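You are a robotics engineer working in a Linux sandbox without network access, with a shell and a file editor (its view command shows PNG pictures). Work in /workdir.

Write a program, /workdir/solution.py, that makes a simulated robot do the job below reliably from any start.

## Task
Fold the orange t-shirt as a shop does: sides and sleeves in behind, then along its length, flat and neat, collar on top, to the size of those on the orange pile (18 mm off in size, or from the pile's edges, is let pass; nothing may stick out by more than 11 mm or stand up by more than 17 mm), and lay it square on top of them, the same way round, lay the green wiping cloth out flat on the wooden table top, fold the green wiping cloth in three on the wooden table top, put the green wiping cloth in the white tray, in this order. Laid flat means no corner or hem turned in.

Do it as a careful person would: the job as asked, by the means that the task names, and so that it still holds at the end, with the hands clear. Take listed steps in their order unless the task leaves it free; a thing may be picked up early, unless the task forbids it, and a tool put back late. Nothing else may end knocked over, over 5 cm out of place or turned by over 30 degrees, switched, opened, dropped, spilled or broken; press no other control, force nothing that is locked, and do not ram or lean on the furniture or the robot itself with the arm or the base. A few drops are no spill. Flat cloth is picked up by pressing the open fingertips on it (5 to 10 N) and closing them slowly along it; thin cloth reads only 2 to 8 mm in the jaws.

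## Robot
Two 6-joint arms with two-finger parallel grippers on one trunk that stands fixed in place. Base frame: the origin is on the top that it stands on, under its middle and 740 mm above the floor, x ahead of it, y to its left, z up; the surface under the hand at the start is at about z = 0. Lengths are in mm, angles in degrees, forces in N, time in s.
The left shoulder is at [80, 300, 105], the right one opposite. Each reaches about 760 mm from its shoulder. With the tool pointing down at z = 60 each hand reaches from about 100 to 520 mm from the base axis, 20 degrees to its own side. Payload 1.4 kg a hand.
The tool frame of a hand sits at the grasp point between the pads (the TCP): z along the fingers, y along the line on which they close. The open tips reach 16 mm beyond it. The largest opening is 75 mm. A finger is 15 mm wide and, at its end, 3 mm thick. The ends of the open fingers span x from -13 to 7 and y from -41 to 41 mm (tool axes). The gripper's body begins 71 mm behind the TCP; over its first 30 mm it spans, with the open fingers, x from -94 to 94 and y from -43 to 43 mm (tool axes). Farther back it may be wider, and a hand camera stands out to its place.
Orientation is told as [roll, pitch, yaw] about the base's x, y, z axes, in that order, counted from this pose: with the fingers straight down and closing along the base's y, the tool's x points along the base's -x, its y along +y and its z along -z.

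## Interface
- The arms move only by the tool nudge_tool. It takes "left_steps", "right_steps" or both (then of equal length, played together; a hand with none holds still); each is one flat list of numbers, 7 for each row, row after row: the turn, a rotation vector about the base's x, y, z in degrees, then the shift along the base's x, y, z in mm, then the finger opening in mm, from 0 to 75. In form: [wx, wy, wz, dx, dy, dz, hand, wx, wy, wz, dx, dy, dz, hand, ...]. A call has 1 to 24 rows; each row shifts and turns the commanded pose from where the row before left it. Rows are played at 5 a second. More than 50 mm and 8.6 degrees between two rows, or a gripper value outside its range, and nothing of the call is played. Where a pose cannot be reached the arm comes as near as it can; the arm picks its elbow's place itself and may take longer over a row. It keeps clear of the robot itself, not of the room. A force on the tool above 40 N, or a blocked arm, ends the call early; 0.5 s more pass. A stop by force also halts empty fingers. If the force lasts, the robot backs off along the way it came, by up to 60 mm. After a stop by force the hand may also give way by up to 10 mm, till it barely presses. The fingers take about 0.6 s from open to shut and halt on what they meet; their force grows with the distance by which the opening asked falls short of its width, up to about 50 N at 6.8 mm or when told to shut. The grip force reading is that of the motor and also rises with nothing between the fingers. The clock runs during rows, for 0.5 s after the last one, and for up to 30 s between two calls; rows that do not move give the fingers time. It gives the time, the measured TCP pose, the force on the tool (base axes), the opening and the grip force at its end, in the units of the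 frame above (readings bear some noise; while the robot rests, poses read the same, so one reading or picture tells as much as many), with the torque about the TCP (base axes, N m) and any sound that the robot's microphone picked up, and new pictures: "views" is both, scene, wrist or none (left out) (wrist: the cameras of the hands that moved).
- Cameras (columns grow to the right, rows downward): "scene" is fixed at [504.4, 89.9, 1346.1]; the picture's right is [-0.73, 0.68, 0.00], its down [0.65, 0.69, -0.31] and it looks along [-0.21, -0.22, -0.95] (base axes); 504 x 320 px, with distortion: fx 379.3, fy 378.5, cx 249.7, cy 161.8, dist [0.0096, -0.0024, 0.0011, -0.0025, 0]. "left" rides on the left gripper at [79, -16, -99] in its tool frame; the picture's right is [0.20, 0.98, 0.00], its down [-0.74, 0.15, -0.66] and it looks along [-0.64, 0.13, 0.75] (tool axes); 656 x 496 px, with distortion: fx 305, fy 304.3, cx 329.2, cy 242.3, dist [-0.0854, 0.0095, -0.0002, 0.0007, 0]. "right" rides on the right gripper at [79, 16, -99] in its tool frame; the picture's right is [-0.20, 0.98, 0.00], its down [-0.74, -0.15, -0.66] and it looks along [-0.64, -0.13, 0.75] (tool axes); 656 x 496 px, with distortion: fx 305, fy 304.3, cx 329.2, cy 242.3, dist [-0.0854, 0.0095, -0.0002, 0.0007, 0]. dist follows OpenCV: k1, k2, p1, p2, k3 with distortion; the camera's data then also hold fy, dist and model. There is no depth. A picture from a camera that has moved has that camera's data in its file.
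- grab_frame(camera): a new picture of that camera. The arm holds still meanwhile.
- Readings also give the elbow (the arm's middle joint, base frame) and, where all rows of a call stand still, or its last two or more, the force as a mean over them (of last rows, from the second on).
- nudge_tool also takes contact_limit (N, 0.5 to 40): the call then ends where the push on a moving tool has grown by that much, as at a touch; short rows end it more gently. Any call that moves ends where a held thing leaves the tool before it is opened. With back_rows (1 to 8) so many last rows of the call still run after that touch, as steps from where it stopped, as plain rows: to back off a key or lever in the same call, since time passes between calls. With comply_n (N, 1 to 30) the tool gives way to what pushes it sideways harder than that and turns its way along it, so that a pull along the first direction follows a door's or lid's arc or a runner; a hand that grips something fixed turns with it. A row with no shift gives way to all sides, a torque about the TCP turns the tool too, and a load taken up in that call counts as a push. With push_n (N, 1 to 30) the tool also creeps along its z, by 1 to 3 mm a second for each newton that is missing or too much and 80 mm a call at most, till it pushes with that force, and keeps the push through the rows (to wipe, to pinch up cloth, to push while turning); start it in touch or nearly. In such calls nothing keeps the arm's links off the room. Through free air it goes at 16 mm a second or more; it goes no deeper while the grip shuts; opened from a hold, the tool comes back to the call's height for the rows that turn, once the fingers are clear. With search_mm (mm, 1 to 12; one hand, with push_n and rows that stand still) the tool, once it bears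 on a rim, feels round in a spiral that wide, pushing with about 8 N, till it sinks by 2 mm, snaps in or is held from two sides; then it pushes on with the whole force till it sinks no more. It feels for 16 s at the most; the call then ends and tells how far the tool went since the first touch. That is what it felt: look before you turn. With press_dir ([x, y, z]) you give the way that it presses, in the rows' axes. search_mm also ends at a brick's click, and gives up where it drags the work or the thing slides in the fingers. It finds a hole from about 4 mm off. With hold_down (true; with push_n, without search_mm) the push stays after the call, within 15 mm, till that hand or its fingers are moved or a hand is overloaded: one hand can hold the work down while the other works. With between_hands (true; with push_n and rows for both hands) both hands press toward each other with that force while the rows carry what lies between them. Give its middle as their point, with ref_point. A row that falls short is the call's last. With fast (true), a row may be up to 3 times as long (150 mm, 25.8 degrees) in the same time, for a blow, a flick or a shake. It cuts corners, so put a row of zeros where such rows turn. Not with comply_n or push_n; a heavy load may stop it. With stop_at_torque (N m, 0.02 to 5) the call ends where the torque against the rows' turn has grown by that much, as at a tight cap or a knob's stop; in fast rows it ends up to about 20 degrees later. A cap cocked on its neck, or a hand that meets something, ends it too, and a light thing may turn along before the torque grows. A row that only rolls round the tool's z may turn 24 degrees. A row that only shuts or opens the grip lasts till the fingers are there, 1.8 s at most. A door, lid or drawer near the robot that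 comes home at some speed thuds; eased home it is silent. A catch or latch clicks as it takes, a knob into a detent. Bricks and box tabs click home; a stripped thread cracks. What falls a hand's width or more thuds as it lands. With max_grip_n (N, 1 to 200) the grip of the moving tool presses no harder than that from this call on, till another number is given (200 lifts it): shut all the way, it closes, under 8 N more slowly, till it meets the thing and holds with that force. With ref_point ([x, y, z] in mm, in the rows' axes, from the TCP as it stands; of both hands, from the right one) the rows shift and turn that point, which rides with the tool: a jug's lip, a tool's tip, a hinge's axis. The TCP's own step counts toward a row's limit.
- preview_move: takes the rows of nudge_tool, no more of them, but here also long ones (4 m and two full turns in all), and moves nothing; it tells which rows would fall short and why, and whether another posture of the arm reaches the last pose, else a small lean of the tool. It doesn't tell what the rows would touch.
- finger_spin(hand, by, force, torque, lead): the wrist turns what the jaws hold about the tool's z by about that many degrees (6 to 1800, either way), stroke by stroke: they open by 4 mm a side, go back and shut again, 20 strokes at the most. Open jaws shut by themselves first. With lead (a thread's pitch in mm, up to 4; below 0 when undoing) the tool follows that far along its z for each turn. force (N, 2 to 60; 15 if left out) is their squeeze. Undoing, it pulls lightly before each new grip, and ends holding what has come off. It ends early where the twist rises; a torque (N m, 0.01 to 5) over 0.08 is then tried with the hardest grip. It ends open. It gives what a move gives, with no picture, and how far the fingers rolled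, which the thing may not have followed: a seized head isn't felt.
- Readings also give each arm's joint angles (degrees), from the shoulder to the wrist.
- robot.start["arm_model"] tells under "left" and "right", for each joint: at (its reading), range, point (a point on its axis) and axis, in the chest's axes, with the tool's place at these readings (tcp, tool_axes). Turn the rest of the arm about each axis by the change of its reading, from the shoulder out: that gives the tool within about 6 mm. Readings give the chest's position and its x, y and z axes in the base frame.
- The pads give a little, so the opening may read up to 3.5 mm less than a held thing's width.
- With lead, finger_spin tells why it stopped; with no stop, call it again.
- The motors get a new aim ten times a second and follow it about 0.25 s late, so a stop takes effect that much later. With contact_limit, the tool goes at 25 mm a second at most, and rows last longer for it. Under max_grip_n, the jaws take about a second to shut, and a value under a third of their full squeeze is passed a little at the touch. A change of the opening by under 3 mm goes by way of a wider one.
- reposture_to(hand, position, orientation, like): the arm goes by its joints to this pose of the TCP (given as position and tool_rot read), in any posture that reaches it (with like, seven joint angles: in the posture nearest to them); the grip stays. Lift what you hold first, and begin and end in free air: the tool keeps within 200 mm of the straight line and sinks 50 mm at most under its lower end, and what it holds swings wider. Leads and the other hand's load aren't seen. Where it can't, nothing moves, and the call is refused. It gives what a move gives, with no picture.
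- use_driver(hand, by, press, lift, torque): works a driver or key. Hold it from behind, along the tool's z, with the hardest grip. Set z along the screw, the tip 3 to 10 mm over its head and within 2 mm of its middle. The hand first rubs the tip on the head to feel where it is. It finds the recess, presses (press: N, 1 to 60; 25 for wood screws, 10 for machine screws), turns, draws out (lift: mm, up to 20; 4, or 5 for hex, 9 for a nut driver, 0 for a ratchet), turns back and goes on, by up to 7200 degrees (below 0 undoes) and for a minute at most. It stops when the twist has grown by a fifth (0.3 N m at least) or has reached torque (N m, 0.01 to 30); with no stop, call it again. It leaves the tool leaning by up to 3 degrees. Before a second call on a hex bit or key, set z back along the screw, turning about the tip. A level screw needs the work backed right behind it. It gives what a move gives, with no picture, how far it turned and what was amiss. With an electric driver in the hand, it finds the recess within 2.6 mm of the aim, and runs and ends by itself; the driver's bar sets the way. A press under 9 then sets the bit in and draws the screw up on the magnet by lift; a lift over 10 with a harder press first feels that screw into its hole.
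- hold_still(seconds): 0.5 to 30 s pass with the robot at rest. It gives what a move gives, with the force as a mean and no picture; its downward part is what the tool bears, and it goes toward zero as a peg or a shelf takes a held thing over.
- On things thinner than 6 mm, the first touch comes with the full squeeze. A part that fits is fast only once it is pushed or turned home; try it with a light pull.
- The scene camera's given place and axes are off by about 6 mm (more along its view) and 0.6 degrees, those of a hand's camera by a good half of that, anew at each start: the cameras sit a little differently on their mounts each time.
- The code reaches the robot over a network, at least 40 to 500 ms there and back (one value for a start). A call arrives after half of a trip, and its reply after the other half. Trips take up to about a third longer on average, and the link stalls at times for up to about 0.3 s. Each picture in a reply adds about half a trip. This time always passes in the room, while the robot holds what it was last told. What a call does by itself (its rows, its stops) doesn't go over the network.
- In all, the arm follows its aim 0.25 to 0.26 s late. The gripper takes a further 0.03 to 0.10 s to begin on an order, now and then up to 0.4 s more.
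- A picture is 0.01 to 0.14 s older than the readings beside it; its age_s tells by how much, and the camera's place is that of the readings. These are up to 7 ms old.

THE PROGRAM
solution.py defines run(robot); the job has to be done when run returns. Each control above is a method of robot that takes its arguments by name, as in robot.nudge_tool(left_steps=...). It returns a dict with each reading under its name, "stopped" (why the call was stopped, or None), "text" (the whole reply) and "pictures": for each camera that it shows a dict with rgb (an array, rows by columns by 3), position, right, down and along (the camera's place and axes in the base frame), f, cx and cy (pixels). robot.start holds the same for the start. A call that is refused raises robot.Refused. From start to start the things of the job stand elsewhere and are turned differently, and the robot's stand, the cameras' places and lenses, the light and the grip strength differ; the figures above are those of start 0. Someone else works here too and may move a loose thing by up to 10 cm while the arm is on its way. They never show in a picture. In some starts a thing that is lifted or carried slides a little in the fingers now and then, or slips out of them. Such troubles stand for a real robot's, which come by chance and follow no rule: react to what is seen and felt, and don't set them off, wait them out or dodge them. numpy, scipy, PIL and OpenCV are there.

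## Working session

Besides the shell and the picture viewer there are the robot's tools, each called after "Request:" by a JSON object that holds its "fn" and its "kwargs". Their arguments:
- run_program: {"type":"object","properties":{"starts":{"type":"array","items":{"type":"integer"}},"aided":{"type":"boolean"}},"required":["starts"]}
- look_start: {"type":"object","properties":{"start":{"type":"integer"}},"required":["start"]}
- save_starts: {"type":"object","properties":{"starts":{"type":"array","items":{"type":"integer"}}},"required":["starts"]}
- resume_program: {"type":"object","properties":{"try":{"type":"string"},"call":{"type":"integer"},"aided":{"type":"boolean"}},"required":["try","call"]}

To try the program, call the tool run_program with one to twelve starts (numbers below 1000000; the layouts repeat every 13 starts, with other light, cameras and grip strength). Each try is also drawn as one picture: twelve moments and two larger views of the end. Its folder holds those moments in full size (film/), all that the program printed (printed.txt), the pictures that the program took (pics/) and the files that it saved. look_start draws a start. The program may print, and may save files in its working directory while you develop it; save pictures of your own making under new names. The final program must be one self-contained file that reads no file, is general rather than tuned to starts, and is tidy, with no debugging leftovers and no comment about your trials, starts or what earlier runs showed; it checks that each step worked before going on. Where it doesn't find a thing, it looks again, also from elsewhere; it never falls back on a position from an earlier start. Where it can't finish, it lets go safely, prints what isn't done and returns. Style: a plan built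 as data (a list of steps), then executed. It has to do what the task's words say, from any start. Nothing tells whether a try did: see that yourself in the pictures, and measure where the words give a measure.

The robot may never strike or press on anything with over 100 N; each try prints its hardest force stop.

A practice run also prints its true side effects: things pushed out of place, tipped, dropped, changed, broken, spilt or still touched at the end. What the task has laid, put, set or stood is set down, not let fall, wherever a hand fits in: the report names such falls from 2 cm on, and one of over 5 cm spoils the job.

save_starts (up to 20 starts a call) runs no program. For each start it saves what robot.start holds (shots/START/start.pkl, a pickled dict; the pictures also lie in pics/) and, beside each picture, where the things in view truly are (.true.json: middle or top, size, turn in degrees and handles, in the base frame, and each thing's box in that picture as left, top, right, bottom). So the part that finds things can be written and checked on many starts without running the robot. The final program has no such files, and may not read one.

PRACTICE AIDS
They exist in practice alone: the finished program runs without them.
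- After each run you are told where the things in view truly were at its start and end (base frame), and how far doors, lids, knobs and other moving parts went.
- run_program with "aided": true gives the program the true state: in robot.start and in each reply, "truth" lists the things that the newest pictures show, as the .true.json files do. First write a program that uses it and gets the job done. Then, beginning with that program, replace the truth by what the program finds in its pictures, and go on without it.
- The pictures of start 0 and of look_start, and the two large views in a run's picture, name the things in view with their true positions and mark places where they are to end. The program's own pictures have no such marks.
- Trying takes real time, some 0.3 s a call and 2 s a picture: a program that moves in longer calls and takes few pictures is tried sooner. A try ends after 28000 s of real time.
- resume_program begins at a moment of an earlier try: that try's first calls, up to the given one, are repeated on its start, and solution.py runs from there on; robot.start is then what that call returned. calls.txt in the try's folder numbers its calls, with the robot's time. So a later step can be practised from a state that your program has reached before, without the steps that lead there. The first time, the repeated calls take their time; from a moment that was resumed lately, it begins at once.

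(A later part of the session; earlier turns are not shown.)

Request:
{"fn": "run_program", "kwargs": {"starts": [52,65,78,68,81,94,60,73,56,57,54,67], "aided": true}}

```text
start 52: the program ran to its end; ended at 500 s after 303 calls; force stops 0; side effects: camp tee on the floor; wiper is still touched; picture: runs/038_start52/film.png
truly, at the start (base frame, mm): orange t-shirt middle [423.0, -229.0, 2.0], its own corners (two of the hem, then the upper outer ends) [[686.0, -51.0, 2.0], [679.0, -416.0, 3.0], [291.0, -501.0, 3.0], [301.0, 48.0, 3.0]], the middle of its top edge [199.0, -225.0, 2.0], 100% lying open; green wiping cloth middle [230.0, -614.0, 20.0], its own corners [[243.0, -724.0, 3.0], [199.0, -675.0, 1.0], [108.0, -598.0, 4.0], [307.0, -653.0, 1.0]], 28% lying open; wooden table top top [340.0, -159.0, 0.0], turned 90.0 degrees; wiper tray top [265.0, 266.0, 4.0], turned 76.0 degrees; white tray middle [265.0, 266.0, 13.0], turned 76.0 degrees; folded orange t-shirt middle [554.0, 129.0, 31.0], turned 83.0 degrees; folded orange t-shirt middle [557.0, 143.0, 10.0], turned 80.0 degrees
truly, at the end (base frame, mm): green wiping cloth middle [692.0, -263.0, 214.0], its own corners [[679.0, -346.0, 389.0], [687.0, -119.0, 328.0], [708.0, -237.0, 1.0], [737.0, -271.0, 65.0]], 10% lying open; wooden table top top [340.0, -159.0, 0.0], turned 90.0 degrees; wiper tray top [265.0, 266.0, 4.0], turned 76.0 degrees; folded orange t-shirt middle [554.0, 129.0, 31.0], turned 83.0 degrees
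Setback in the step 'lay the green cloth out': the green cloth is twisted

start 65: the program ran to its end; ended at 485 s after 265 calls; force stops 0; side effects: camp tee on the floor; wiper is still touched; picture: runs/038_start65/film.png
truly, at the start (base frame, mm): orange t-shirt middle [423.0, -229.0, 2.0], its own corners (two of the hem, then the upper outer ends) [[686.0, -51.0, 2.0], [679.0, -416.0, 3.0], [291.0, -501.0, 3.0], [301.0, 48.0, 3.0]], the middle of its top edge [199.0, -225.0, 2.0], 100% lying open; green wiping cloth middle [230.0, -614.0, 20.0], its own corners [[243.0, -724.0, 3.0], [199.0, -675.0, 1.0], [108.0, -598.0, 4.0], [307.0, -653.0, 1.0]], 28% lying open; wooden table top top [340.0, -159.0, 0.0], turned 90.0 degrees; wiper tray top [265.0, 266.0, 4.0], turned 76.0 degrees; white tray middle [265.0, 266.0, 13.0], turned 76.0 degrees; folded orange t-shirt middle [554.0, 129.0, 31.0], turned 83.0 degrees; folded orange t-shirt middle [557.0, 143.0, 10.0], turned 80.0 degrees
truly, at the end (base frame, mm): orange t-shirt middle [797.0, -271.0, -721.0], its own corners (two of the hem, then the upper outer ends) [[975.0, -266.0, -738.0], [774.0, -373.0, -738.0], [835.0, -344.0, -739.0], [922.0, -204.0, -739.0]], the middle of its top edge [665.0, -300.0, -738.0], 33% lying open; green wiping cloth middle [309.0, -406.0, 11.0], its own corners [[378.0, -603.0, 1.0], [264.0, -471.0, 15.0], [343.0, -242.0, 33.0], [309.0, -297.0, 1.0]], 43% lying open; wooden table top top [340.0, -159.0, 0.0], turned 90.0 degrees; wiper tray top [265.0, 266.0, 4.0], turned 76.0 degrees; white tray middle [265.0, 266.0, 13.0], turned 76.0 degrees; folded orange t-shirt middle [554.0, 129.0, 31.0], turned 83.0 degrees; folded orange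 t-shirt middle [557.0, 143.0, 10.0], turned 80.0 degrees
Setback in the step 'lay the green cloth out': the green cloth is twisted
Setback in the step 'lay the green cloth out': the green cloth is twisted
Setback in the step 'lay the green cloth out': stopped in row 8 (right hand): the held thing left the tool; the commanded pose is now the measured one
Setback in the step 'lay the green cloth out': stopped in row 1 (left hand): the held thing left the tool; the commanded pose is now the measured one

start 78: the program ran to its end; ended at 591 s after 329 calls; force stops 0; side effects: camp tee on the floor; picture: runs/038_start78/film.png
truly, at the start (base frame, mm): orange t-shirt middle [423.0, -229.0, 2.0], its own corners (two of the hem, then the upper outer ends) [[686.0, -51.0, 2.0], [679.0, -416.0, 3.0], [291.0, -501.0, 3.0], [301.0, 48.0, 3.0]], the middle of its top edge [199.0, -225.0, 2.0], 100% lying open; green wiping cloth middle [230.0, -614.0, 20.0], its own corners [[243.0, -724.0, 3.0], [199.0, -675.0, 1.0], [108.0, -598.0, 4.0], [307.0, -653.0, 1.0]], 28% lying open; wooden table top top [340.0, -159.0, 0.0], turned 90.0 degrees; wiper tray top [265.0, 266.0, 4.0], turned 76.0 degrees; white tray middle [265.0, 266.0, 13.0], turned 76.0 degrees; folded orange t-shirt middle [554.0, 129.0, 31.0], turned 83.0 degrees; folded orange t-shirt middle [557.0, 143.0, 10.0], turned 80.0 degrees
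truly, at the end (base frame, mm): green wiping cloth middle [307.0, -226.0, 5.0], its own corners [[266.0, -116.0, 26.0], [244.0, -345.0, 12.0], [358.0, -358.0, 4.0], [343.0, -119.0, 20.0]], 34% lying open; wooden table top top [340.0, -159.0, 0.0], turned 90.0 degrees; wiper tray top [265.0, 266.0, 4.0], turned 76.0 degrees; white tray middle [265.0, 266.0, 13.0], turned 76.0 degrees; folded orange t-shirt middle [554.0, 129.0, 31.0], turned 83.0 degrees; folded orange t-shirt middle [557.0, 143.0, 10.0], turned 80.0 degrees

start 68: the program ran to its end; ended at 534 s after 295 calls; force stops 0; side effects: camp tee on the floor; wiper is still touched; picture: runs/038_start68/film.png
truly, at the start (base frame, mm): orange t-shirt middle [391.0, -249.0, 2.0], its own corners (two of the hem, then the upper outer ends) [[651.0, -67.0, 2.0], [651.0, -431.0, 3.0], [264.0, -524.0, 3.0], [264.0, 26.0, 3.0]], the middle of its top edge [167.0, -249.0, 2.0], 100% lying open; green wiping cloth middle [98.0, -620.0, 20.0], its own corners [[127.0, -715.0, 5.0], [67.0, -678.0, 1.0], [-25.0, -602.0, 4.0], [180.0, -660.0, 1.0]], 23% lying open; wooden table top top [290.0, -159.0, 0.0], turned 90.0 degrees; wiper tray top [240.0, 226.0, 4.0], turned 90.0 degrees; white tray middle [240.0, 226.0, 13.0], turned 90.0 degrees; folded orange t-shirt middle [515.0, 91.0, 31.0], turned 91.0 degrees; folded orange t-shirt middle [518.0, 99.0, 10.0], turned 89.0 degrees
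truly, at the end (base frame, mm): orange t-shirt middle [888.0, -325.0, -723.0], its own corners (two of the hem, then the upper outer ends) [[921.0, -335.0, -738.0], [873.0, -455.0, -738.0], [839.0, -431.0, -739.0], [899.0, -180.0, -739.0]], the middle of its top edge [724.0, -367.0, -709.0], 35% lying open; green wiping cloth middle [343.0, -303.0, 190.0], its own corners [[335.0, -409.0, 384.0], [323.0, -171.0, 364.0], [364.0, -189.0, 1.0], [372.0, -426.0, 13.0]], 8% lying open; wooden table top top [290.0, -159.0, 0.0], turned 90.0 degrees; wiper tray top [240.0, 226.0, 4.0], turned 90.0 degrees
Setback in the step 'lay unfold': stopped in row 2 (left hand): the held thing left the tool; the commanded pose is now the measured one
Setback in the step 'lay the green cloth out': the green cloth is twisted

start 81: the program ran to its end; ended at 535 s after 273 calls; force stops 1, the hardest at 40 N; side effects: camp tee on the floor; wiper is still touched; picture: runs/038_start81/film.png
truly, at the start (base frame, mm): orange t-shirt middle [391.0, -249.0, 2.0], its own corners (two of the hem, then the upper outer ends) [[651.0, -67.0, 2.0], [651.0, -431.0, 3.0], [264.0, -524.0, 3.0], [264.0, 26.0, 3.0]], the middle of its top edge [167.0, -249.0, 2.0], 100% lying open; green wiping cloth middle [98.0, -620.0, 20.0], its own corners [[127.0, -715.0, 5.0], [67.0, -678.0, 1.0], [-25.0, -602.0, 4.0], [180.0, -660.0, 1.0]], 23% lying open; wooden table top top [290.0, -159.0, 0.0], turned 90.0 degrees; wiper tray top [240.0, 226.0, 4.0], turned 90.0 degrees; white tray middle [240.0, 226.0, 13.0], turned 90.0 degrees; folded orange t-shirt middle [515.0, 91.0, 31.0], turned 91.0 degrees; folded orange t-shirt middle [518.0, 99.0, 10.0], turned 89.0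 degrees
truly, at the end (base frame, mm): orange t-shirt middle [804.0, -267.0, -716.0], its own corners (two of the hem, then the upper outer ends) [[853.0, -261.0, -738.0], [915.0, -367.0, -738.0], [835.0, -389.0, -739.0], [842.0, -216.0, -739.0]], the middle of its top edge [645.0, -338.0, -722.0], 27% lying open; green wiping cloth middle [342.0, -221.0, 4.0], its own corners [[477.0, -330.0, 12.0], [439.0, -106.0, 28.0], [342.0, -109.0, 23.0], [379.0, -349.0, 1.0]], 59% lying open; wooden table top top [290.0, -159.0, 0.0], turned 90.0 degrees; wiper tray top [240.0, 226.0, 4.0], turned 90.0 degrees; folded orange t-shirt middle [515.0, 91.0, 31.0], turned 91.0 degrees; folded orange t-shirt middle [518.0, 99.0, 10.0], turned 89.0 degrees; white tray middle [240.0, 226.0, 13.0], turned 90.0 degrees
Setback in the step 'lay the green cloth out': the fingers shut on nothing

start 94: the program ran to its end; ended at 534 s after 295 calls; force stops 0; side effects: camp tee on the floor; wiper is still touched; picture: runs/038_start94/film.png
truly, at the start (base frame, mm): orange t-shirt middle [391.0, -249.0, 2.0], its own corners (two of the hem, then the upper outer ends) [[651.0, -67.0, 2.0], [651.0, -431.0, 3.0], [264.0, -524.0, 3.0], [264.0, 26.0, 3.0]], the middle of its top edge [167.0, -249.0, 2.0], 100% lying open; green wiping cloth middle [98.0, -620.0, 20.0], its own corners [[127.0, -715.0, 5.0], [67.0, -678.0, 1.0], [-25.0, -602.0, 4.0], [180.0, -660.0, 1.0]], 23% lying open; wooden table top top [290.0, -159.0, 0.0], turned 90.0 degrees; wiper tray top [240.0, 226.0, 4.0], turned 90.0 degrees; white tray middle [240.0, 226.0, 13.0], turned 90.0 degrees; folded orange t-shirt middle [515.0, 91.0, 31.0], turned 91.0 degrees; folded orange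 t-shirt middle [518.0, 99.0, 10.0], turned 89.0 degrees
truly, at the end (base frame, mm): green wiping cloth middle [540.0, -345.0, 8.0], its own corners [[624.0, -504.0, 48.0], [440.0, -475.0, 11.0], [517.0, -132.0, 46.0], [423.0, -290.0, 11.0]], 58% lying open; wooden table top top [290.0, -159.0, 0.0], turned 90.0 degrees; folded orange t-shirt middle [515.0, 91.0, 31.0], turned 91.0 degrees; folded orange t-shirt middle [518.0, 99.0, 10.0], turned 89.0 degrees

start 60: the program ran to its end; ended at 522 s after 340 calls; force stops 3, the hardest at 40 N; side effects: camp tee on the floor; picture: runs/038_start60/film.png
truly, at the start (base frame, mm): orange t-shirt middle [401.0, -233.0, 2.0], its own corners (two of the hem, then the upper outer ends) [[662.0, -52.0, 2.0], [659.0, -417.0, 3.0], [272.0, -506.0, 3.0], [276.0, 42.0, 3.0]], the middle of its top edge [177.0, -231.0, 2.0], 100% lying open; green wiping cloth middle [136.0, -647.0, 18.0], its own corners [[155.0, -756.0, 9.0], [110.0, -717.0, 1.0], [3.0, -608.0, 6.0], [206.0, -686.0, 6.0]], 27% lying open; wooden table top top [290.0, -159.0, 0.0], turned 90.0 degrees; wiper tray top [240.0, 226.0, 4.0], turned 90.0 degrees; folded orange t-shirt middle [500.0, 212.0, 31.0], turned 91.0 degrees; folded orange t-shirt middle [502.0, 220.0, 10.0], turned 89.0 degrees; white tray middle [240.0, 226.0, 13.0], turned 90.0 degrees
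truly, at the end (base frame, mm): orange t-shirt middle [843.0, -247.0, -721.0], its own corners (two of the hem, then the upper outer ends) [[960.0, -151.0, -738.0], [913.0, -342.0, -739.0], [914.0, -376.0, -739.0], [803.0, -109.0, -739.0]], the middle of its top edge [719.0, -363.0, -718.0], 31% lying open; green wiping cloth middle [354.0, -222.0, 3.0], its own corners [[373.0, -94.0, 8.0], [401.0, -336.0, 7.0], [492.0, -339.0, 1.0], [471.0, -103.0, 11.0]], 61% lying open; wooden table top top [290.0, -159.0, 0.0], turned 90.0 degrees; wiper tray top [240.0, 226.0, 4.0], turned 90.0 degrees; white tray middle [240.0, 226.0, 13.0], turned 90.0 degrees; folded orange t-shirt middle [500.0, 212.0, 31.0], turned 91.0 degrees
Setback in the step 'lay the green cloth out': the fingers shut on nothing
Setback in the step 'fold the green cloth's near third in': right hand out of reach, approached as far as the arm can: row 1 (row 1: the arm would meet the other arm; short by 14.0 mm and 1.0 degrees)
Setback in the step 'fold the green cloth's near third in': right hand out of reach, approached as far as the arm can: row 1 (row 1: the arm would meet the other arm; short by 16.0 mm and 6.0 degrees)
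Setback in the step 'fold the green cloth's far third in': the fingers shut on nothing

start 73: the program ran to its end; ended at 541 s after 304 calls; force stops 0; side effects: camp tee on the floor; picture: runs/038_start73/film.png
truly, at the start (base frame, mm): orange t-shirt middle [401.0, -233.0, 2.0], its own corners (two of the hem, then the upper outer ends) [[662.0, -52.0, 2.0], [659.0, -417.0, 3.0], [272.0, -506.0, 3.0], [276.0, 42.0, 3.0]], the middle of its top edge [177.0, -231.0, 2.0], 100% lying open; green wiping cloth middle [136.0, -647.0, 18.0], its own corners [[155.0, -756.0, 9.0], [110.0, -717.0, 1.0], [3.0, -608.0, 6.0], [206.0, -686.0, 6.0]], 27% lying open; wooden table top top [290.0, -159.0, 0.0], turned 90.0 degrees; wiper tray top [240.0, 226.0, 4.0], turned 90.0 degrees; folded orange t-shirt middle [500.0, 212.0, 31.0], turned 91.0 degrees; folded orange t-shirt middle [502.0, 220.0, 10.0], turned 89.0 degrees; white tray middle [240.0, 226.0, 13.0], turned 90.0 degrees
truly, at the end (base frame, mm): orange t-shirt middle [874.0, -298.0, -724.0], its own corners (two of the hem, then the upper outer ends) [[904.0, -153.0, -738.0], [857.0, -385.0, -738.0], [942.0, -283.0, -739.0], [812.0, -104.0, -734.0]], the middle of its top edge [732.0, -372.0, -728.0], 35% lying open; green wiping cloth middle [311.0, -254.0, 5.0], its own corners [[403.0, -359.0, 6.0], [320.0, -129.0, 12.0], [238.0, -158.0, 8.0], [321.0, -385.0, 3.0]], 37% lying open; wooden table top top [290.0, -159.0, 0.0], turned 90.0 degrees; wiper tray top [240.0, 226.0, 4.0], turned 90.0 degrees; white tray middle [240.0, 226.0, 13.0], turned 90.0 degrees; folded orange t-shirt middle [500.0, 212.0, 31.0], turned 91.0 degrees; folded orange t-shirt middle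 [502.0, 220.0, 10.0], turned 89.0 degrees
Setback in the step 'lay the green cloth out': stopped in row 15 (left hand): the held thing left the tool; the commanded pose is now the measured one

start 56: the program ran to its end; ended at 524 s after 331 calls; force stops 0; side effects: camp tee on the floor; wiper is still touched; picture: runs/038_start56/film.png
truly, at the start (base frame, mm): orange t-shirt middle [441.0, -249.0, 2.0], its own corners (two of the hem, then the upper outer ends) [[701.0, -67.0, 2.0], [701.0, -431.0, 3.0], [314.0, -524.0, 3.0], [314.0, 26.0, 3.0]], the middle of its top edge [217.0, -249.0, 2.0], 100% lying open; green wiping cloth middle [200.0, -637.0, 19.0], its own corners [[201.0, -751.0, 8.0], [160.0, -697.0, 1.0], [101.0, -624.0, 1.0], [304.0, -678.0, 1.0]], 27% lying open; wooden table top top [340.0, -159.0, 0.0], turned 90.0 degrees; wiper tray top [267.0, 240.0, 4.0], turned -77.0 degrees; white tray middle [267.0, 240.0, 13.0], turned -77.0 degrees; folded orange t-shirt middle [566.0, 133.0, 31.0], turned 94.0 degrees; folded orange t-shirt middle [566.0, 139.0, 10.0], turned 91.0 degrees
truly, at the end (base frame, mm): green wiping cloth middle [522.0, -252.0, 8.0], its own corners [[328.0, -373.0, 6.0], [384.0, -129.0, 18.0], [622.0, -131.0, 28.0], [659.0, -350.0, 36.0]], 73% lying open; wooden table top top [340.0, -159.0, 0.0], turned 90.0 degrees; wiper tray top [267.0, 240.0, 4.0], turned -77.0 degrees; folded orange t-shirt middle [566.0, 133.0, 31.0], turned 94.0 degrees; folded orange t-shirt middle [566.0, 139.0, 10.0], turned 91.0 degrees
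Setback in the step 'lay the green cloth out': the green cloth is twisted

start 57: the program ran to its end; ended at 565 s after 380 calls; force stops 0; side effects: camp tee on the floor; wiper is still touched; picture: runs/038_start57/film.png
truly, at the start (base frame, mm): orange t-shirt middle [441.0, -249.0, 2.0], its own corners (two of the hem, then the upper outer ends) [[701.0, -67.0, 2.0], [701.0, -431.0, 3.0], [314.0, -524.0, 3.0], [314.0, 26.0, 3.0]], the middle of its top edge [217.0, -249.0, 2.0], 100% lying open; green wiping cloth middle [137.0, -631.0, 19.0], its own corners [[176.0, -738.0, 6.0], [123.0, -707.0, 1.0], [35.0, -634.0, 1.0], [247.0, -623.0, 1.0]], 27% lying open; wooden table top top [340.0, -159.0, 0.0], turned 90.0 degrees; wiper tray top [290.0, 226.0, 4.0], turned 90.0 degrees; white tray middle [290.0, 226.0, 13.0], turned 90.0 degrees; folded orange t-shirt middle [556.0, 151.0, 31.0], turned 104.0 degrees; folded orange t-shirt middle [554.0, 153.0, 10.0], turned 101.0 degrees
truly, at the end (base frame, mm): green wiping cloth middle [332.0, -214.0, 3.0], its own corners [[425.0, -50.0, 1.0], [480.0, -283.0, 8.0], [393.0, -335.0, 1.0], [309.0, -132.0, 17.0]], 63% lying open; wooden table top top [340.0, -159.0, 0.0], turned 90.0 degrees; wiper tray top [290.0, 226.0, 4.0], turned 90.0 degrees; folded orange t-shirt middle [556.0, 151.0, 31.0], turned 104.0 degrees; folded orange t-shirt middle [554.0, 153.0, 10.0], turned 101.0 degrees; white tray middle [290.0, 226.0, 13.0], turned 90.0 degrees
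Setback in the step 'lay the green cloth out': stopped in row 5 (left hand): the held thing left the tool; the commanded pose is now the measured one
Setback in the step 'lay the green cloth out': the fingers shut on nothing
Setback in the step 'lay the green cloth out': the fingers shut on nothing

start 54: the program ran to its end; ended at 545 s after 352 calls; force stops 0; side effects: camp tee on the floor; wiper is still touched; picture: runs/038_start54/film.png
truly, at the start (base frame, mm): orange t-shirt middle [441.0, -249.0, 2.0], its own corners (two of the hem, then the upper outer ends) [[701.0, -67.0, 2.0], [701.0, -431.0, 3.0], [314.0, -524.0, 3.0], [314.0, 26.0, 3.0]], the middle of its top edge [217.0, -249.0, 2.0], 100% lying open; green wiping cloth middle [171.0, -631.0, 16.0], its own corners [[224.0, -726.0, 1.0], [159.0, -712.0, 1.0], [66.0, -648.0, 1.0], [236.0, -661.0, 3.0]], 27% lying open; wooden table top top [340.0, -159.0, 0.0], turned 90.0 degrees; wiper tray top [258.0, 222.0, 4.0], turned 109.0 degrees; white tray middle [258.0, 222.0, 13.0], turned 109.0 degrees; folded orange t-shirt middle [573.0, 213.0, 31.0], turned 93.0 degrees; folded orange t-shirt middle [573.0, 219.0, 10.0], turned 91.0 degrees
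truly, at the end (base frame, mm): orange t-shirt middle [844.0, -229.0, -722.0], its own corners (two of the hem, then the upper outer ends) [[802.0, -188.0, -739.0], [763.0, -395.0, -738.0], [684.0, -203.0, -723.0], [760.0, -141.0, -739.0]], the middle of its top edge [919.0, -109.0, -723.0], 31% lying open; green wiping cloth middle [476.0, -221.0, 4.0], its own corners [[424.0, -107.0, 14.0], [493.0, -344.0, 34.0], [645.0, -316.0, 1.0], [588.0, -77.0, 11.0]], 68% lying open; wooden table top top [340.0, -159.0, 0.0], turned 90.0 degrees; wiper tray top [258.0, 222.0, 4.0], turned 109.0 degrees; folded orange t-shirt middle [573.0, 213.0, 31.0], turned 93.0 degrees; folded orange t-shirt middle [573.0, 219.0, 10.0], turned 91.0 degrees; white tray middle [258.0, 222.0, 13.0], turned 109.0 degrees
Setback in the step 'lay unfold': the cloth is not where it was seen

start 67: the program ran to its end; ended at 527 s after 336 calls; force stops 0; side effects: camp tee on the floor; wiper is still touched; picture: runs/038_start67/film.png
truly, at the start (base frame, mm): orange t-shirt middle [441.0, -249.0, 2.0], its own corners (two of the hem, then the upper outer ends) [[701.0, -67.0, 2.0], [701.0, -431.0, 3.0], [314.0, -524.0, 3.0], [314.0, 26.0, 3.0]], the middle of its top edge [217.0, -249.0, 2.0], 100% lying open; green wiping cloth middle [171.0, -631.0, 16.0], its own corners [[224.0, -726.0, 1.0], [159.0, -712.0, 1.0], [66.0, -648.0, 1.0], [236.0, -661.0, 3.0]], 27% lying open; wooden table top top [340.0, -159.0, 0.0], turned 90.0 degrees; wiper tray top [258.0, 222.0, 4.0], turned 109.0 degrees; white tray middle [258.0, 222.0, 13.0], turned 109.0 degrees; folded orange t-shirt middle [573.0, 213.0, 31.0], turned 93.0 degrees; folded orange t-shirt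 middle [573.0, 219.0, 10.0], turned 91.0 degrees
truly, at the end (base frame, mm): green wiping cloth middle [309.0, -357.0, 6.0], its own corners [[290.0, -575.0, 24.0], [361.0, -395.0, 10.0], [324.0, -171.0, 1.0], [242.0, -229.0, 1.0]], 40% lying open; wooden table top top [340.0, -159.0, 0.0], turned 90.0 degrees; wiper tray top [258.0, 222.0, 4.0], turned 109.0 degrees; white tray middle [258.0, 222.0, 13.0], turned 109.0 degrees
Setback in the step 'lay the green cloth out': stopped in row 9 (left hand): the held thing left the tool; the commanded pose is now the measured one
Setback in the step 'lay the green cloth out': the green cloth is twisted
Setback in the step 'lay the green cloth out': left hand out of reach, approached as far as the arm can: row 2 (row 2: the arm would meet the other arm; short by 13.0 mm and 5.0 degrees)
Setback in the step 'lay the green cloth out': stopped in row 3 (left hand): the held thing left the tool; the commanded pose is now the measured one
```

```bash
cd /workdir && cat /tmp/gl.py && python3 /tmp/gl.py 038 52 65 78 68 81 94 2>&1 | cut -c1-200 | head -230
```

```text
import sys,re
run=sys.argv[1]
for s in sys.argv[2:]:
    L=open(f'/workdir/runs/{run}_start{s}/log.txt').read().split('ROUND',1)
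    if len(L)<2: continue
    out=[];lo='';tr=0
    for l in L[1].splitlines():
        if l.startswith('TRUTH'): m=re.search(r"lies_open': ([\d.]+)",l); lo=m.group(1)[1:] if m and m.group(1)[0]=='0' else '1'
        elif l.startswith('STEP'): out.append(f"[{lo}] "+{'smooth':'SM','lay':'L','fold':'FOLD','bring':'TOW','put':'TRAY'}[l.split()[1]]+l.split('call ')[1].split()[0])
        elif l.startswith('tail'): out.append('t'+l.split()[-1])
        elif l.startswith('way'): out.append(('+' if l.split()[1]=='1' else '-')+('k' if l.endswith("['right']") else ''))
        elif l.startswith('next'): out.append('<'+lo+'>')
        elif l.startswith('taut'): tr=l.split()[2]
        elif ' free ' in l and tr: out.append('w'+tr); tr=0
        elif l.startswith('MISS'): out.append('m'+''.join(x[0] for x in re.findall('left|right',l)))
        elif l.startswith('SETBACK'): out.append('!'+('arms' if 'other arm' in l else 'reach' if 'corner is out of reach' in l else 'twist' if 'twisted' in l else 'shut' if 'shut on' in l else 'slip' if 'slipped' in l or 'left the tool' in l else 'force' if 'force' in l else l[8:24]))
        elif l.startswith('LEFT'): out.append('|END'+('ok' if '[]' in l else '')+'|')
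    print(s,' '.join(out)); print()
52 [] L8 t417 ml + w380 <.53> mr +k w315 <.56> +k w351 <.42> +k w201 [.42] L102 mr + w111 [.52] L126 t376 t377 + w374 <.57> +k w326 <.4> +k w371 <.27> !twist [.27] L208 t181 t309 t365 + w376 <.54> +k 

65 [] L8 t118 t380 ml + w376 <.33> !twist [.33] L68 t223 t364 + w352 <.31> !twist [.31] L120 t367 t368 ml + w384 <.42> +k !slip [.42] L183 t243 t385 + w380 <.41> +k !slip w210 [.41] L244 t346

78 [] L8 t410 + w382 <.6> +k w216 [.6] L49 mr - w215 [1] FOLD77 mr [.67] TOW99 |ENDok| [.68] L103 mlr mlr mlr - w202 [.85] L143 ml + w217 [.85] L164 mr - w215 [.95] FOLD190 mr [.63] TOW210 |ENDok| [.6

68 [] L8 t399 ml + w376 <.45> +k w243 [.45] L58 ml ml - w238 [1] FOLD90 [.66] TOW103 |ENDok| [.67] L107 - !slip w245 [.28] L129 t384 t380 + w370 <.32> !twist [.32] L168 t339 t415 + w399 <.55> +k w356 

81 [] L8 t123 t299 t339 + w372 <.38> mr mr mr mr !shut [.38] L120 t425 ml + w401 <.52> mr +k w218 [.52] L177 ml + w246 [.98] L202 ml ml ml - w237 [.96] FOLD244 [.63] TOW256 |ENDok| [.63] FOLD260 mr

94 [] L8 t444 ml + w400 <.59> +k w357 <.91> +k w251 [.91] L76 mr - w198 [.85] L101 + w236 [.85] L116 - w230 [.99] FOLD134 [.62] TOW147 |ENDok| [.62] L151 mr - w234 [.99] FOLD176 ml ml [.67] TOW202 |EN
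```

```bash
cd /workdir && python3 /tmp/gl.py 038 78 68 81 94 60 73 56 57 54 67 2>&1 | grep -v '^$'; grep -h -E "VAR|MISS|^STEP" runs/038_start78/log.txt | cut -c1-150 | head -60
```

```text
78 [] L8 t410 + w382 <.6> +k w216 [.6] L49 mr - w215 [1] FOLD77 mr [.67] TOW99 |ENDok| [.68] L103 mlr mlr mlr - w202 [.85] L143 ml + w217 [.85] L164 mr - w215 [.95] FOLD190 mr [.63] TOW210 |ENDok| [.63] L214 ml - w216 [1] FOLD238 [.67] TOW250 |ENDok| [.67] L254 - w231 [.96] FOLD271 mr mr mr [.66] TOW306 |ENDok| [.68] FOLD310 ml
68 [] L8 t399 ml + w376 <.45> +k w243 [.45] L58 ml ml - w238 [1] FOLD90 [.66] TOW103 |ENDok| [.67] L107 - !slip w245 [.28] L129 t384 t380 + w370 <.32> !twist [.32] L168 t339 t415 + w399 <.55> +k w356 <.76> [.76] L233 + w371 <.9> +k w243 [.9] L268 ml ml -
81 [] L8 t123 t299 t339 + w372 <.38> mr mr mr mr !shut [.38] L120 t425 ml + w401 <.52> mr +k w218 [.52] L177 ml + w246 [.98] L202 ml ml ml - w237 [.96] FOLD244 [.63] TOW256 |ENDok| [.63] FOLD260 mr
94 [] L8 t444 ml + w400 <.59> +k w357 <.91> +k w251 [.91] L76 mr - w198 [.85] L101 + w236 [.85] L116 - w230 [.99] FOLD134 [.62] TOW147 |ENDok| [.62] L151 mr - w234 [.99] FOLD176 ml ml [.67] TOW202 |ENDok| [.67] L206 mr - w229 [.91] FOLD229 [.59] FOLD242 |END| [.41] L255 t279 mr t406 +
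60 [] L8 t415 ml ml + w375 <.6> +k w315 <.81> [.81] L68 mlr + w335 <.7> mr mr mr mr !shut [.7] L128 + w336 <.87> +k w188 [.87] L162 - w229 [1] FOLD180 mr [.63] TOW200 |ENDok| [.64] L204 ml - w231 [1] FOLD228 mr mr !arms [.99] FOLD251 mr !arms |END| [.99] FOLD266 mr mr mr [.63] TOW301 |ENDok| [.63] FOLD305 ml ml ml ml !shut
73 [] L8 t445 ml ml + w375 <.56> +k w198 [.56] L64 t364 t375 + w371 <.63> +k w304 <.71> [.71] L126 mr + w362 <.96> +k !slip w248 [.96] L173 t228 mr mr t443 + w380 <.6> +k w230 [.6] L250 - w220 [.99] FOLD268 [.63] TOW280 |ENDok| [.63] FOLD284 mr
56 [] L8 t381 mr t376 + w378 <.6> +k w363 <.4> +k w371 <.31> !twist [.31] L96 t333 t397 + w377 <.56> +k w340 <.67> [.67] L161 + w340 <.84> +k w206 [.84] L194 - w242 [.98] FOLD213 ml ml ml [.63] TOW247 |ENDok| [.65] L251 - w239 [.96] FOLD268 [.6] FOLD280 |END| [.43] L293 t410 + w388 <.44> +k
57 [] L8 t325 mr t422 + w399 <.6> +k w348 <.91> [.91] L72 ml + !slip w367 [.94] L99 t404 + w395 <.6> mr +k w231 [.6] L149 ml - w229 [.99] FOLD174 [.65] TOW187 |ENDok| [.66] L191 mr mr mr - w230 [1] L229 ml ml + w248 [1] L258 ml ml ml ml !shut [.97] L292 ml ml ml ml !shut [.97] FOLD329 ml ml ml [.64] TOW362 |ENDok| [.63] FOLD366 mlr
54 [] L8 t355 mr t318 t356 t348 ml + w364 <.57> mr +k w165 [.57] L109 + w142 [.63] L125 + w176 [.73] L143 - w227 [.95] L165 mr + w193 [.95] L186 mr - w204 [.99] FOLD213 mr [.68] TOW233 |ENDok| [.67] L237 !the cloth is not [.67] L242 t273 t380 + w375 <.6> +k w212 [.6] L295 mlr mlr mr - w187 [.99] FOLD337 mr
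67 [] L8 t394 + !slip [.44] L33 t377 t313 t376 ml + w376 <.58> mr +k w313 <.43> +k w373 <.31> !twist [.31] L140 t270 t311 t332 t337 + w372 <.55> mr +k !arms w188 [.55] L239 t274 t365 + !slip [.47] L276 + w316 <.4> +k w158 [.4] L311 t387 ml
VAR 21.0
STEP lay the green cloth out call 8 t 17.0
STEP lay the green cloth out call 49 t 95.1
MISS ['right']
STEP fold the green cloth's near third in call 77 t 144.2
MISS ['right']
STEP bring the green cloth's far end within reach call 99 t 180.3
VAR 16.0
STEP lay unfold call 103 t 189.0
MISS ['left', 'right']
MISS ['left', 'right']
MISS ['left', 'right']
VAR 16.0
STEP lay the green cloth out call 143 t 258.1
MISS ['left']
STEP lay the green cloth out call 164 t 296.6
MISS ['right']
STEP fold the green cloth's near third in call 190 t 342.6
MISS ['right']
STEP bring the green cloth's far end within reach call 210 t 376.0
VAR 21.0
STEP lay unfold call 214 t 384.8
MISS ['left']
VAR 21.0
STEP fold the green cloth's near third in call 238 t 428.8
STEP bring the green cloth's far end within reach call 250 t 449.5
VAR 16.0
STEP lay unfold call 254 t 458.2
VAR 16.0
STEP fold the green cloth's near third in call 271 t 490.6
MISS ['right']
MISS ['right']
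MISS ['right']
STEP bring the green cloth's far end within reach call 306 t 548.3
STEP fold the green cloth's far third in call 310 t 557.2
MISS ['left']
```

```bash
cd /workdir && cat src/e_hand.py
```

```text
# ---------------------------------------------------------------- handling

HOVER = 42.0
HELD = 0.6
HANDED = {"left": 1, "right": -1}
FREE_TABLE = np.array([380.0, -230.0])


class Setback(Exception):
    """A step did not work out; it may be tried again."""


def check(condition, otherwise):
    if not condition:
        raise Setback(otherwise)


def ease(t):
    return (1 - math.cos(math.pi * t)) / 2


def seek(rig, finder, what, parking=PARKED):
    """What `finder` makes of the first view in which it finds the thing."""
    for picture in rig.views(parking):
        found = finder(picture)
        if found is not None:
            return found
        log("not found", what)  #dev
    raise Setback(what + " is not in sight")


def edge_near(points, xy, normal):
    """The point next to xy on the edge that faces `normal`; None if the points show no edge there."""
    frame = Frame(xy, normal)
    local = frame.local(points)
    near = local[(np.abs(local[:, 1]) < 14) & (np.abs(local[:, 0]) < 30), 0]
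    return frame.place(np.median(near), 0) if len(near) >= 5 else None


class Touch(NamedTuple):
    """How to pinch a kind of cloth.

    The outer finger starts `outside` the edge. The hand rolls, by up to `scoop` degrees, so that the inner finger is `thickness`
    above the outer one. It presses down with `force`, and inward with `lead` against the outer finger's friction. A good hold
    reads `least` or more; after a poor one, the hand bites `deeper`.
    """

    outside: float
    thickness: float
    scoop: float
    force: float = 6.0
    lead: float = 0.0
    least: float = HELD
    deeper: float = 4.0


class Grip:
    """A pinch: the inner finger rests `bite` inside an edge point, and the outer one comes to it against `normal`."""

    def __init__(self, edge, normal, bite, heading, touch):
        self.edge, self.normal, self.bite, self.heading, self.touch = np.array(edge), normal, bite, heading, touch
        self.view, self.within, self.least_lean = np.zeros(2), 260.0, 0
        self.pose, self.shift, self.tilt = None, None, None

    @property
    def span(self):
        return min(self.bite + self.touch.outside, 74)

    @property
    def jaws(self):
        """Where the jaws meet, on the map."""
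        return self.edge - self.bite * along(self.normal)

    def deepen(self):
        self.bite = min(self.bite + self.touch.deeper, 66)

    def axes(self, lean, roll):
        """The hand's axes, rolled so that the inner finger rises."""
        return tool_axes(self.heading, lean, -np.sign(along(self.heading + 90) @ along(self.normal)) * roll)

    def posed(self, rig, side, share=0.0, height=0.0):
        """The pose with the fingers shut by a share of their span, and the lower one at a height above the table."""
        opening, (lean, least) = self.span * (1 - share), self.tilt
        roll = np.clip(math.degrees(math.asin(np.clip(self.touch.thickness / max(opening, 1), -1, 1))), -self.touch.scoop, self.touch.scoop)
        tool = self.axes(lean, max(roll, least) if least else roll)
        xy = self.jaws - self.shift + opening / 2 * np.linalg.norm(tool[:2, 1]) * along(self.normal)
        return Pose(at_height(xy, rig.contact(side, xy) + height + abs(tool[2, 1]) * opening / 2), tool, opening)

    def locate(self, sighting, patch):
        """The edge point as a close look shows it, if it does."""
        return edge_near(sighting.cast(patch.level)[0], self.edge, self.normal)


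class SideGrip(Grip):
    """A grip on the edge of an oblong that lies on that hand's side; the hand is turned by `skew` from the oblong's heading."""

    def __init__(self, patch, frame, u, side, bite, touch, skew=0.0):
        sign = HANDED[side]
        self.outward = frame.heading + 90 * sign
        super().__init__(frame.place(u, sign * side_of(patch, frame, u, sign)), self.outward + skew, bite, frame.heading + skew, touch)

    def locate(self, sighting, patch):
        return edge_near(sighting.cast(patch.level)[0], self.edge, self.outward)


class CornerGrip(SideGrip):
    """A side grip that lies `back` from the oblong's near end, which is at u; the hand looks at it from nearer that end."""

    def __init__(self, patch, frame, u, side, back, bite, touch, skew=0.0):
        super().__init__(patch, frame, u + max(back, 45), side, bite, touch, skew)
        self.ahead, self.back = frame.axes[0], back
        self.edge = self.edge - max(45 - back, 0) * self.ahead
        self.view, self.within = -max(back - 25, 0) * self.ahead, 160.0

    def locate(self, sighting, patch):
        points = sighting.cast(patch.level)[0]
        edge = edge_near(points, self.edge + 12 * self.ahead, self.outward)
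        if edge is None:
            return None
        end = edge_near(points, edge - 24 * along(self.outward) - (self.back + 12) * self.ahead, heading_of(-self.ahead))
        return edge + (-3 if end is None else (end - edge) @ self.ahead + self.back) * self.ahead


class MiddleGrip(Grip):
    """A grip with both fingers on the cloth."""

    def locate(self, sighting, patch):
        return self.edge


class TipGrip(Grip):
    """A grip on a tip that points toward `pointing`: the inner finger rests as near it as leaves `margin` of cloth all round."""

    def __init__(self, patch, xy, pointing, normal, heading, touch, margin):
        super().__init__(xy, normal, 0.0, heading, touch)
        self.tip, self.pointing, self.margin = xy, pointing, margin
        self.edge = self.place_on(patch)

    def deepen(self):
        self.tip, self.margin = self.tip - 7 * along(self.pointing), self.margin + 5

    def place_on(self, patch):
        near = patch.points[np.linalg.norm(patch.points - self.tip + 20 * along(self.pointing), axis=1) < 26]
        if len(near) < 30:
            return None
        depth = np.minimum(8 - patch.distance(near), self.margin - patch.distance(near + self.margin * along(self.normal)))
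        near = near[depth >= min(self.margin, depth.max() - 1)]
        reach = near @ along(self.pointing) - 0.3 * np.abs((near - self.tip) @ along(self.pointing + 90))
        spot, steps = near[reach > reach.max() - 1.5].mean(axis=0), np.arange(12.0, 61)
        self.bite = steps[np.argmax((patch.distance(spot + np.outer(steps, along(self.normal))) > 0) | (steps == 60))]
        return spot + self.bite * along(self.normal)

    def locate(self, sighting, patch):
        seen = sighting.close_up(patch, self.tip)
        return seen and self.place_on(seen)


def sight(rig, side, colour):
    hand = rig.read(side)
    return Sighting(rig.look(side), colour, hand, *rig.offsets.at(side, hand.tip), 0.6 * rig.contact(side, hand.tip), rig.droop(hand))


def learn(rig, side, sighting):
    """Keeps what a sighting tells of the map, unless it fits badly or is so far off that the thing must have moved."""
    expected, doubt = rig.offsets.at(side, sighting.pivot)
    log("reg", side, sighting.pivot, "pred", expected, round(doubt), sighting.error, round(sighting.fit, 2))  #dev
    if sighting.fit > 0.6 and np.linalg.norm(sighting.shift - expected) < 3 * doubt:
        rig.offsets.add(side, sighting.pivot[:2] + sighting.shift, sighting.shift)


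def carry(rig, paths, **options):
    """Moves hands that hold cloth, and makes sure that they still do."""
    stop = rig.move(paths, **options)
    show(rig, "carry", paths)  #dev
    there = all(np.linalg.norm(rig.read(side).tip - path[-1].tip) < 60 for side, path in paths.items())
    check(stop is None or there and "blocked" in stop, stop)
    check(all(rig.read(side).opening > HELD for side in paths), "the cloth slipped from the fingers")


def settle(rig, goals, ahead, level=False):
    """Corrects the hands for what their readings lag behind the goals, along the direction `ahead` and, with `level`, in height."""
    ways = np.array([at_height(along(ahead), 0), UP * level])
    for _ in range(2):
        lag = {side: np.clip(ways @ (rig.read(side).tip - goal.tip), -15, 15) for side, goal in goals.items()}
        if np.abs(list(lag.values())).max() > 2.5:
            rig.move({side: [rig.aim[side].shifted(-lag[side] @ ways)] for side in goals}, speed=80)
            show(rig, "settled", goals)  #dev


def pinching_tilt(rig, side, grip):
    """The least lean and roll with which a hand reaches a grip, and their margin. For thin cloth it does not roll."""
    arm, xy = rig.arms[side], rig.offsets.to_arm(side, grip.jaws)
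    rolls = range(0, 46, 5) if grip.touch.scoop >= 10 else [0]
    best, most = None, -math.inf
    for lean, roll in sorted(((lean, roll) for lean in range(grip.least_lean, 52, 3) for roll in rolls), key=lambda tilt: math.hypot(*tilt)):
        tool, shut = (grip.axes(lean, angle) for angle in (roll, max(roll, grip.touch.scoop)))
        room = min(min(margin, 119 - abs(q[5])) for q, margin in (arm.solve(at_height(xy, HOVER + 8), tool), arm.solve(at_height(xy, 5), shut)))
        if room > most:
            room = min(room, rig.headroom(side, Pose(at_height(xy, 0), shut)) - 3)
        if room > most:
            best, most = (lean, roll), room
        if most > 5:
            break
    return best, most


def pinch(rig, patch, grips, sure=True):
    """Takes hold of a cloth with one hand or both; a hand that catches too little tries again: deeper, harder and rolled otherwise."""
    for thicker in (-1.5, 3, -1.5, None):
        close_on(rig, patch, grips, sure)
        grips = {side: grip for side, grip in grips.items() if rig.read(side).opening < (grip.touch.least if thicker else HELD)}
        if not grips:
            return
        log("MISS", list(grips))  #dev
        let_go(rig, {side: grip.normal for side, grip in grips.items()}, 22, 8)
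        for grip in grips.values():
            grip.deepen()
            grip.touch = grip.touch._replace(thickness=grip.touch.thickness + (thicker or 0), force=grip.touch.force + 1)
    raise Setback("the fingers shut on nothing")


def home_in(rig, patch, grips, sure):
    """Brings each hand over its grip's place, and corrects that by a look from close by."""
    for side, grip in grips.items():
        grip.shift, grip.tilt = rig.offsets.at(side, grip.jaws)[0], pinching_tilt(rig, side, grip)[0]
    stop = rig.travel({side: grip.posed(rig, side, 0, HOVER).shifted(at_height(grip.view, 0)) for side, grip in grips.items()}, 36)
    show(rig, "above", grips)  #dev
    check(stop is None, stop)
    for side, grip in grips.items():
        sighting = sight(rig, side, patch.colour)
        align(patch, [sighting], grip.within)
        if sure:
            learn(rig, side, sighting)
        edge = grip.locate(sighting, patch)
        log("edge", side, type(grip).__name__, grip.edge, edge, "bite", grip.bite, "head", round(grip.heading), "tilt", grip.tilt, "normal", round(grip.normal), "fit", round(sighting.fit, 2), sighting.error)  #dev
        expected, doubt = rig.offsets.at(side, sighting.pivot)
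        near = np.linalg.norm(sighting.shift - expected) < 25 + 3 * doubt
        check(near and (edge is not None or sighting.fit > 0.6), "the cloth is not where it was seen")
        grip.edge, grip.shift = grip.edge if edge is None else edge, sighting.shift


def come_down(rig, grips, share):
    """Lowers the hands till they nearly touch. Gives how far each one's reading lags sideways behind its aim."""
    rig.move({side: [grip.posed(rig, side, share, 28), grip.posed(rig, side, share, 14)] for side, grip in grips.items()})
    return {side: np.clip(rig.read(side).tip - rig.aim[side].tip, -12, 12) * [1, 1, 0] for side in grips}


def close_on(rig, patch, grips, sure):
    """Presses and shuts the fingers at each grip's place, and leaves that pose in the grip. After a stop it goes on more gently."""
    def pressed(side, share, effort):
        grip = grips[side]
        lead = -grip.touch.lead * min(4 * share, 1) * along(grip.normal)
        return rig.pressing(side, grip.posed(rig, side, share).shifted(-lag[side]), effort * grip.touch.force, lead)

    def shutting(side, effort):
        done = np.clip(1 - rig.read(side).opening / grips[side].span, 0, 1)
        return [pressed(side, share, effort) for share in np.linspace(done, 1, math.ceil(grips[side].span * (1 - done) / 5 + 1e-6) + 1)[1:]]

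    home_in(rig, patch, grips, sure)
    lag = come_down(rig, grips, 0)
    rig.move({side: [pressed(side, 0, effort) for effort in (0, 0.15, 0.45, 0.8)] for side in grips})
    show(rig, "press", grips)  #dev
    for effort in (1.0, 0.8, 0.6, 0.4, 0.2):
        stop = rig.move({side: shutting(side, effort) for side in grips}, speed=400)
        show(rig, "shut", grips)  #dev
        if stop is None:
            break
    for side, grip in grips.items():
        if stop is None:
            rig.touched(side)
        grip.pose = grip.posed(rig, side, 1)
    rig.move({side: [grip.pose.shifted(8 * UP)] for side, grip in grips.items()})
    show(rig, "held", grips)  #dev


def brush_out(rig, side, patch, grip):
    """A pinch in reverse: the inner finger holds the cloth down while the outer one, opening, pushes over what is turned in."""
    def pressed(share, effort=1.0):
        return rig.pressing(side, grip.posed(rig, side, share).shifted(-lag), effort * grip.touch.force)

    home_in(rig, patch, {side: grip}, False)
    lag = come_down(rig, {side: grip}, 1)[side]
    away = grip.posed(rig, side, 0, 8).shifted(at_height(12 * along(grip.normal), 0))
    stop = rig.move({side: [pressed(1, effort) for effort in (0, 0.15, 0.45, 0.8)]})
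    show(rig, "press", [side])  #dev
    stop = stop or rig.move({side: [pressed(share) for share in np.linspace(1, 0, 11)]})
    show(rig, "spread", [side])  #dev
    stop = stop or rig.move({side: [pressed(0, 0), away, away.shifted(55 * UP)]})
    show(rig, "brushed", [side])  #dev
    check(stop is None, stop)


def let_go(rig, ways, opening=22.0, slide=30.0):
    """Opens each hand, its lower finger staying put, and draws it away: first level toward the heading given, then up."""
    def path(side):
        start, way = rig.aim[side], at_height(along(ways[side]), 0)
        rise = abs(start.tool[2, 1]) * opening / 2
        return [start.shifted(way + rise * UP, opening), start.shifted(slide * way + (rise + 2) * UP, opening),
                start.shifted((slide + 6) * way + 55 * UP, opening)]

    if rig.move({side: path(side) for side in ways}, grip_speed=60, speed=120):
        rig.move({side: path(side) for side in ways}, grip_speed=60, speed=120)
    show(rig, "free", ways)  #dev


def put_down(rig):
    """Lowers whatever the hands hold to the free part of the table, lets go, and raises the hands."""
    def bring(sides, shift, z):
        return rig.move({side: [rig.tilted(side, rig.aim[side].tip[:2] + shift, z, rig.aim[side].tool)] for side in sides})

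    shut = [side for side in SIDES if rig.aim[side].opening < 5]
    holding = [side for side in shut if rig.read(side).opening > HELD]
    if holding:
        middle = np.mean([rig.aim[side].tip for side in shut], axis=0)
        if middle[1] > -60 or middle[2] > 150:
            bring(shut, 0, 340)
            bring(shut, FREE_TABLE - middle[:2], 340)
        for _ in range(3):
            if bring(shut, 0, 20) is None:
                break
            bring(shut, FREE_TABLE - np.mean([rig.aim[side].tip[:2] for side in shut], axis=0), 120)
        let_go(rig, {side: 90 * HANDED[side] for side in holding})
    low = [side for side in SIDES if rig.aim[side].tip[2] < 120]
    if low:
        rig.move({side: [rig.tilted(side, rig.aim[side].tip[:2], 125, rig.aim[side].tool, 22)] for side in low})


def slide(rig, side, stations, speed):
    """Presses shut fingertips on a cloth and draws it over the table, through stations of a map point and a heading."""
    spots = [(rig.offsets.to_arm(side, xy), heading) for xy, heading in stations]
    poses = [rig.tilted(side, xy, rig.contact(side, xy), tool_axes(heading), 0) for xy, heading in spots]
    stop = rig.travel({side: poses[0].shifted(55 * UP)})
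    stop = stop or rig.move({side: [poses[0]] + [rig.pressing(side, pose, 5.0) for pose in poses] + [poses[-1].shifted(55 * UP)]}, speed=speed)
    show(rig, "slid", [side])  #dev
    check(stop is None, stop)


def held_tool(side, heading, spin=0.0, tilt=0.0):
    """A hand on a side edge, turned about the upright by `spin` and leaning outward by `tilt`."""
    return turn(at_height(along(heading), 0), -HANDED[side] * tilt) @ tool_axes(heading + spin)


def pitched(tool, heading, degrees):
    """The axes with the fingertips swung toward a heading."""
    return turn(at_height(along(heading + 90), 0), -degrees) @ tool


class Berth:
    """Where a folded cloth is to lie: on a block at the height `top`, `aside` from its middle. The grippers keep above `rim`."""

    def __init__(self, block, top, rim, aside):
        self.block, self.top, self.rim, self.aside, self.shifts = block, top, rim, aside, {}

    def pose(self, rig, side, u, v, z, tool):
        """A pose whose place and axes are given in the block's frame."""
        xy, tool = self.block.frame.place(u + self.aside[0], v + self.aside[1]), turn(UP, self.block.frame.heading) @ tool
        shift = rig.offsets.at(side, xy)[0] + self.shifts.get(side, 0)
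        return rig.tilted(side, xy - shift, self.top + z + rig.contact(side, xy), tool, 0)

    def survey(self, rig, u, vs):
        """Each of the hands in `vs` looks at a corner of the block from just above it."""
        high, low = ({side: self.pose(rig, side, u, v, z, tool_axes(0)).shifted(0, 60) for side, v in vs.items()}
                     for z in (90, self.rim - self.top + 18))
        stop = rig.travel(high) or rig.move({side: [pose] for side, pose in low.items()})
        show(rig, "survey")  #dev
        check(stop is None, stop)
        sightings = {side: sight(rig, side, self.block.colour) for side in vs}
        rig.move({side: [pose] for side, pose in high.items()}, speed=400)
        shifts = {}
        for side, sighting in sightings.items():
            align(self.block, [sighting], 160, np.full(3, 1e-3))
            if sighting.fit > 0.5:
                shifts[side] = sighting.shift - rig.offsets.at(side, sighting.pivot)[0]
            log("block", side, self.block.pose, "gp", rig.offsets.at(side, sighting.pivot)[0], sighting.error, round(sighting.fit, 2), [(t["centre"], t["yaw"]) for t in rig.reply.get("truth", []) if t["name"].startswith(("folded", "white"))])  #dev
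        check(shifts, "the place for the cloth is not where it was seen")
        mean = np.mean(list(shifts.values()), axis=0)
        self.shifts = {side: (shifts.get(side, mean) + mean) / 2 for side in SIDES}


def hand_over(rig, grips, frame, length, berth, drag, tools):
    """Lifts a folded cloth by its near end till it hangs, sets its far end on the berth and draws it out from there.

    The far end is set down `drag` beyond its place. `tools` are the axes that the hands take on the way, in the cloth's frame.
    """
    tension, drop = 6.0, 14.0
    local = {side: frame.local(grip.jaws) + [0, tension * HANDED[side]] for side, grip in grips.items()}
    hang = length / 2 - np.mean([at[0] for at in local.values()])
    log("jaws", local, "hang", round(hang))  #dev

    def lifted(side, share, z):
        start = grips[side].pose
        xy = start.tip[:2] + [0.6 * hang * share ** 2, tension * HANDED[side]] @ frame.axes
        return rig.tilted(side, xy, z, start.toward(Pose(start.tip, turn(UP, frame.heading) @ tools[side], 0), share).tool, 0)

    def laid(side, ahead, z):
        return berth.pose(rig, side, local[side][0] + ahead, local[side][1], z, tools[side])

    def reached(pose):
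        return rig.arms["right"].solve(pose.tip, pose.tool)[1] > 4

    carry(rig, {side: [lifted(side, share, 15 + share * hang) for share in (0.12, 0.3, 0.5, 0.75, 1)]
                + [lifted(side, 1, berth.rim + hang + 25)] for side in grips}, speed=170)
    rig.obstacles[berth.block] = berth.rim
    while drag > -20 and not reached(laid("right", hang + drag, hang + 10)):
        drag -= 4
    log("drag", drag)  #dev
    carry(rig, {side: [laid(side, hang + drag - 8, hang + berth.rim - berth.top + 20), laid(side, hang + drag, hang + 10)]
                for side in grips}, speed=170)
    path = [*np.linspace((hang + min(drag - 18, -4), hang - 14), (40, drop + 20), 7), (14, drop + 5), (0, drop)]
    carry(rig, {side: [laid(side, ahead, z) for ahead, z in path] for side in grips}, speed=130)
    settle(rig, {side: laid(side, 0, drop) for side in grips}, berth.block.frame.heading)


def pat(rig, side, poses, force):
    """Presses the fingertips straight down at each of the poses in turn. Tells why it stopped early, else None."""
    path = []
    for pose in poses:
        above = pose.shifted(75 * UP)
        path += [above, above, pose.shifted(22 * UP)] + [rig.pressing(side, pose, force * share) for share in (0, 0.4, 1, 1, 0.3)]
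        path += [pose.shifted(12 * UP), above, above]
    stop = rig.travel({side: path[0]}) or rig.move({side: path[1:]}, speed=350)
    show(rig, "patted", [side])  #dev
    return stop
```

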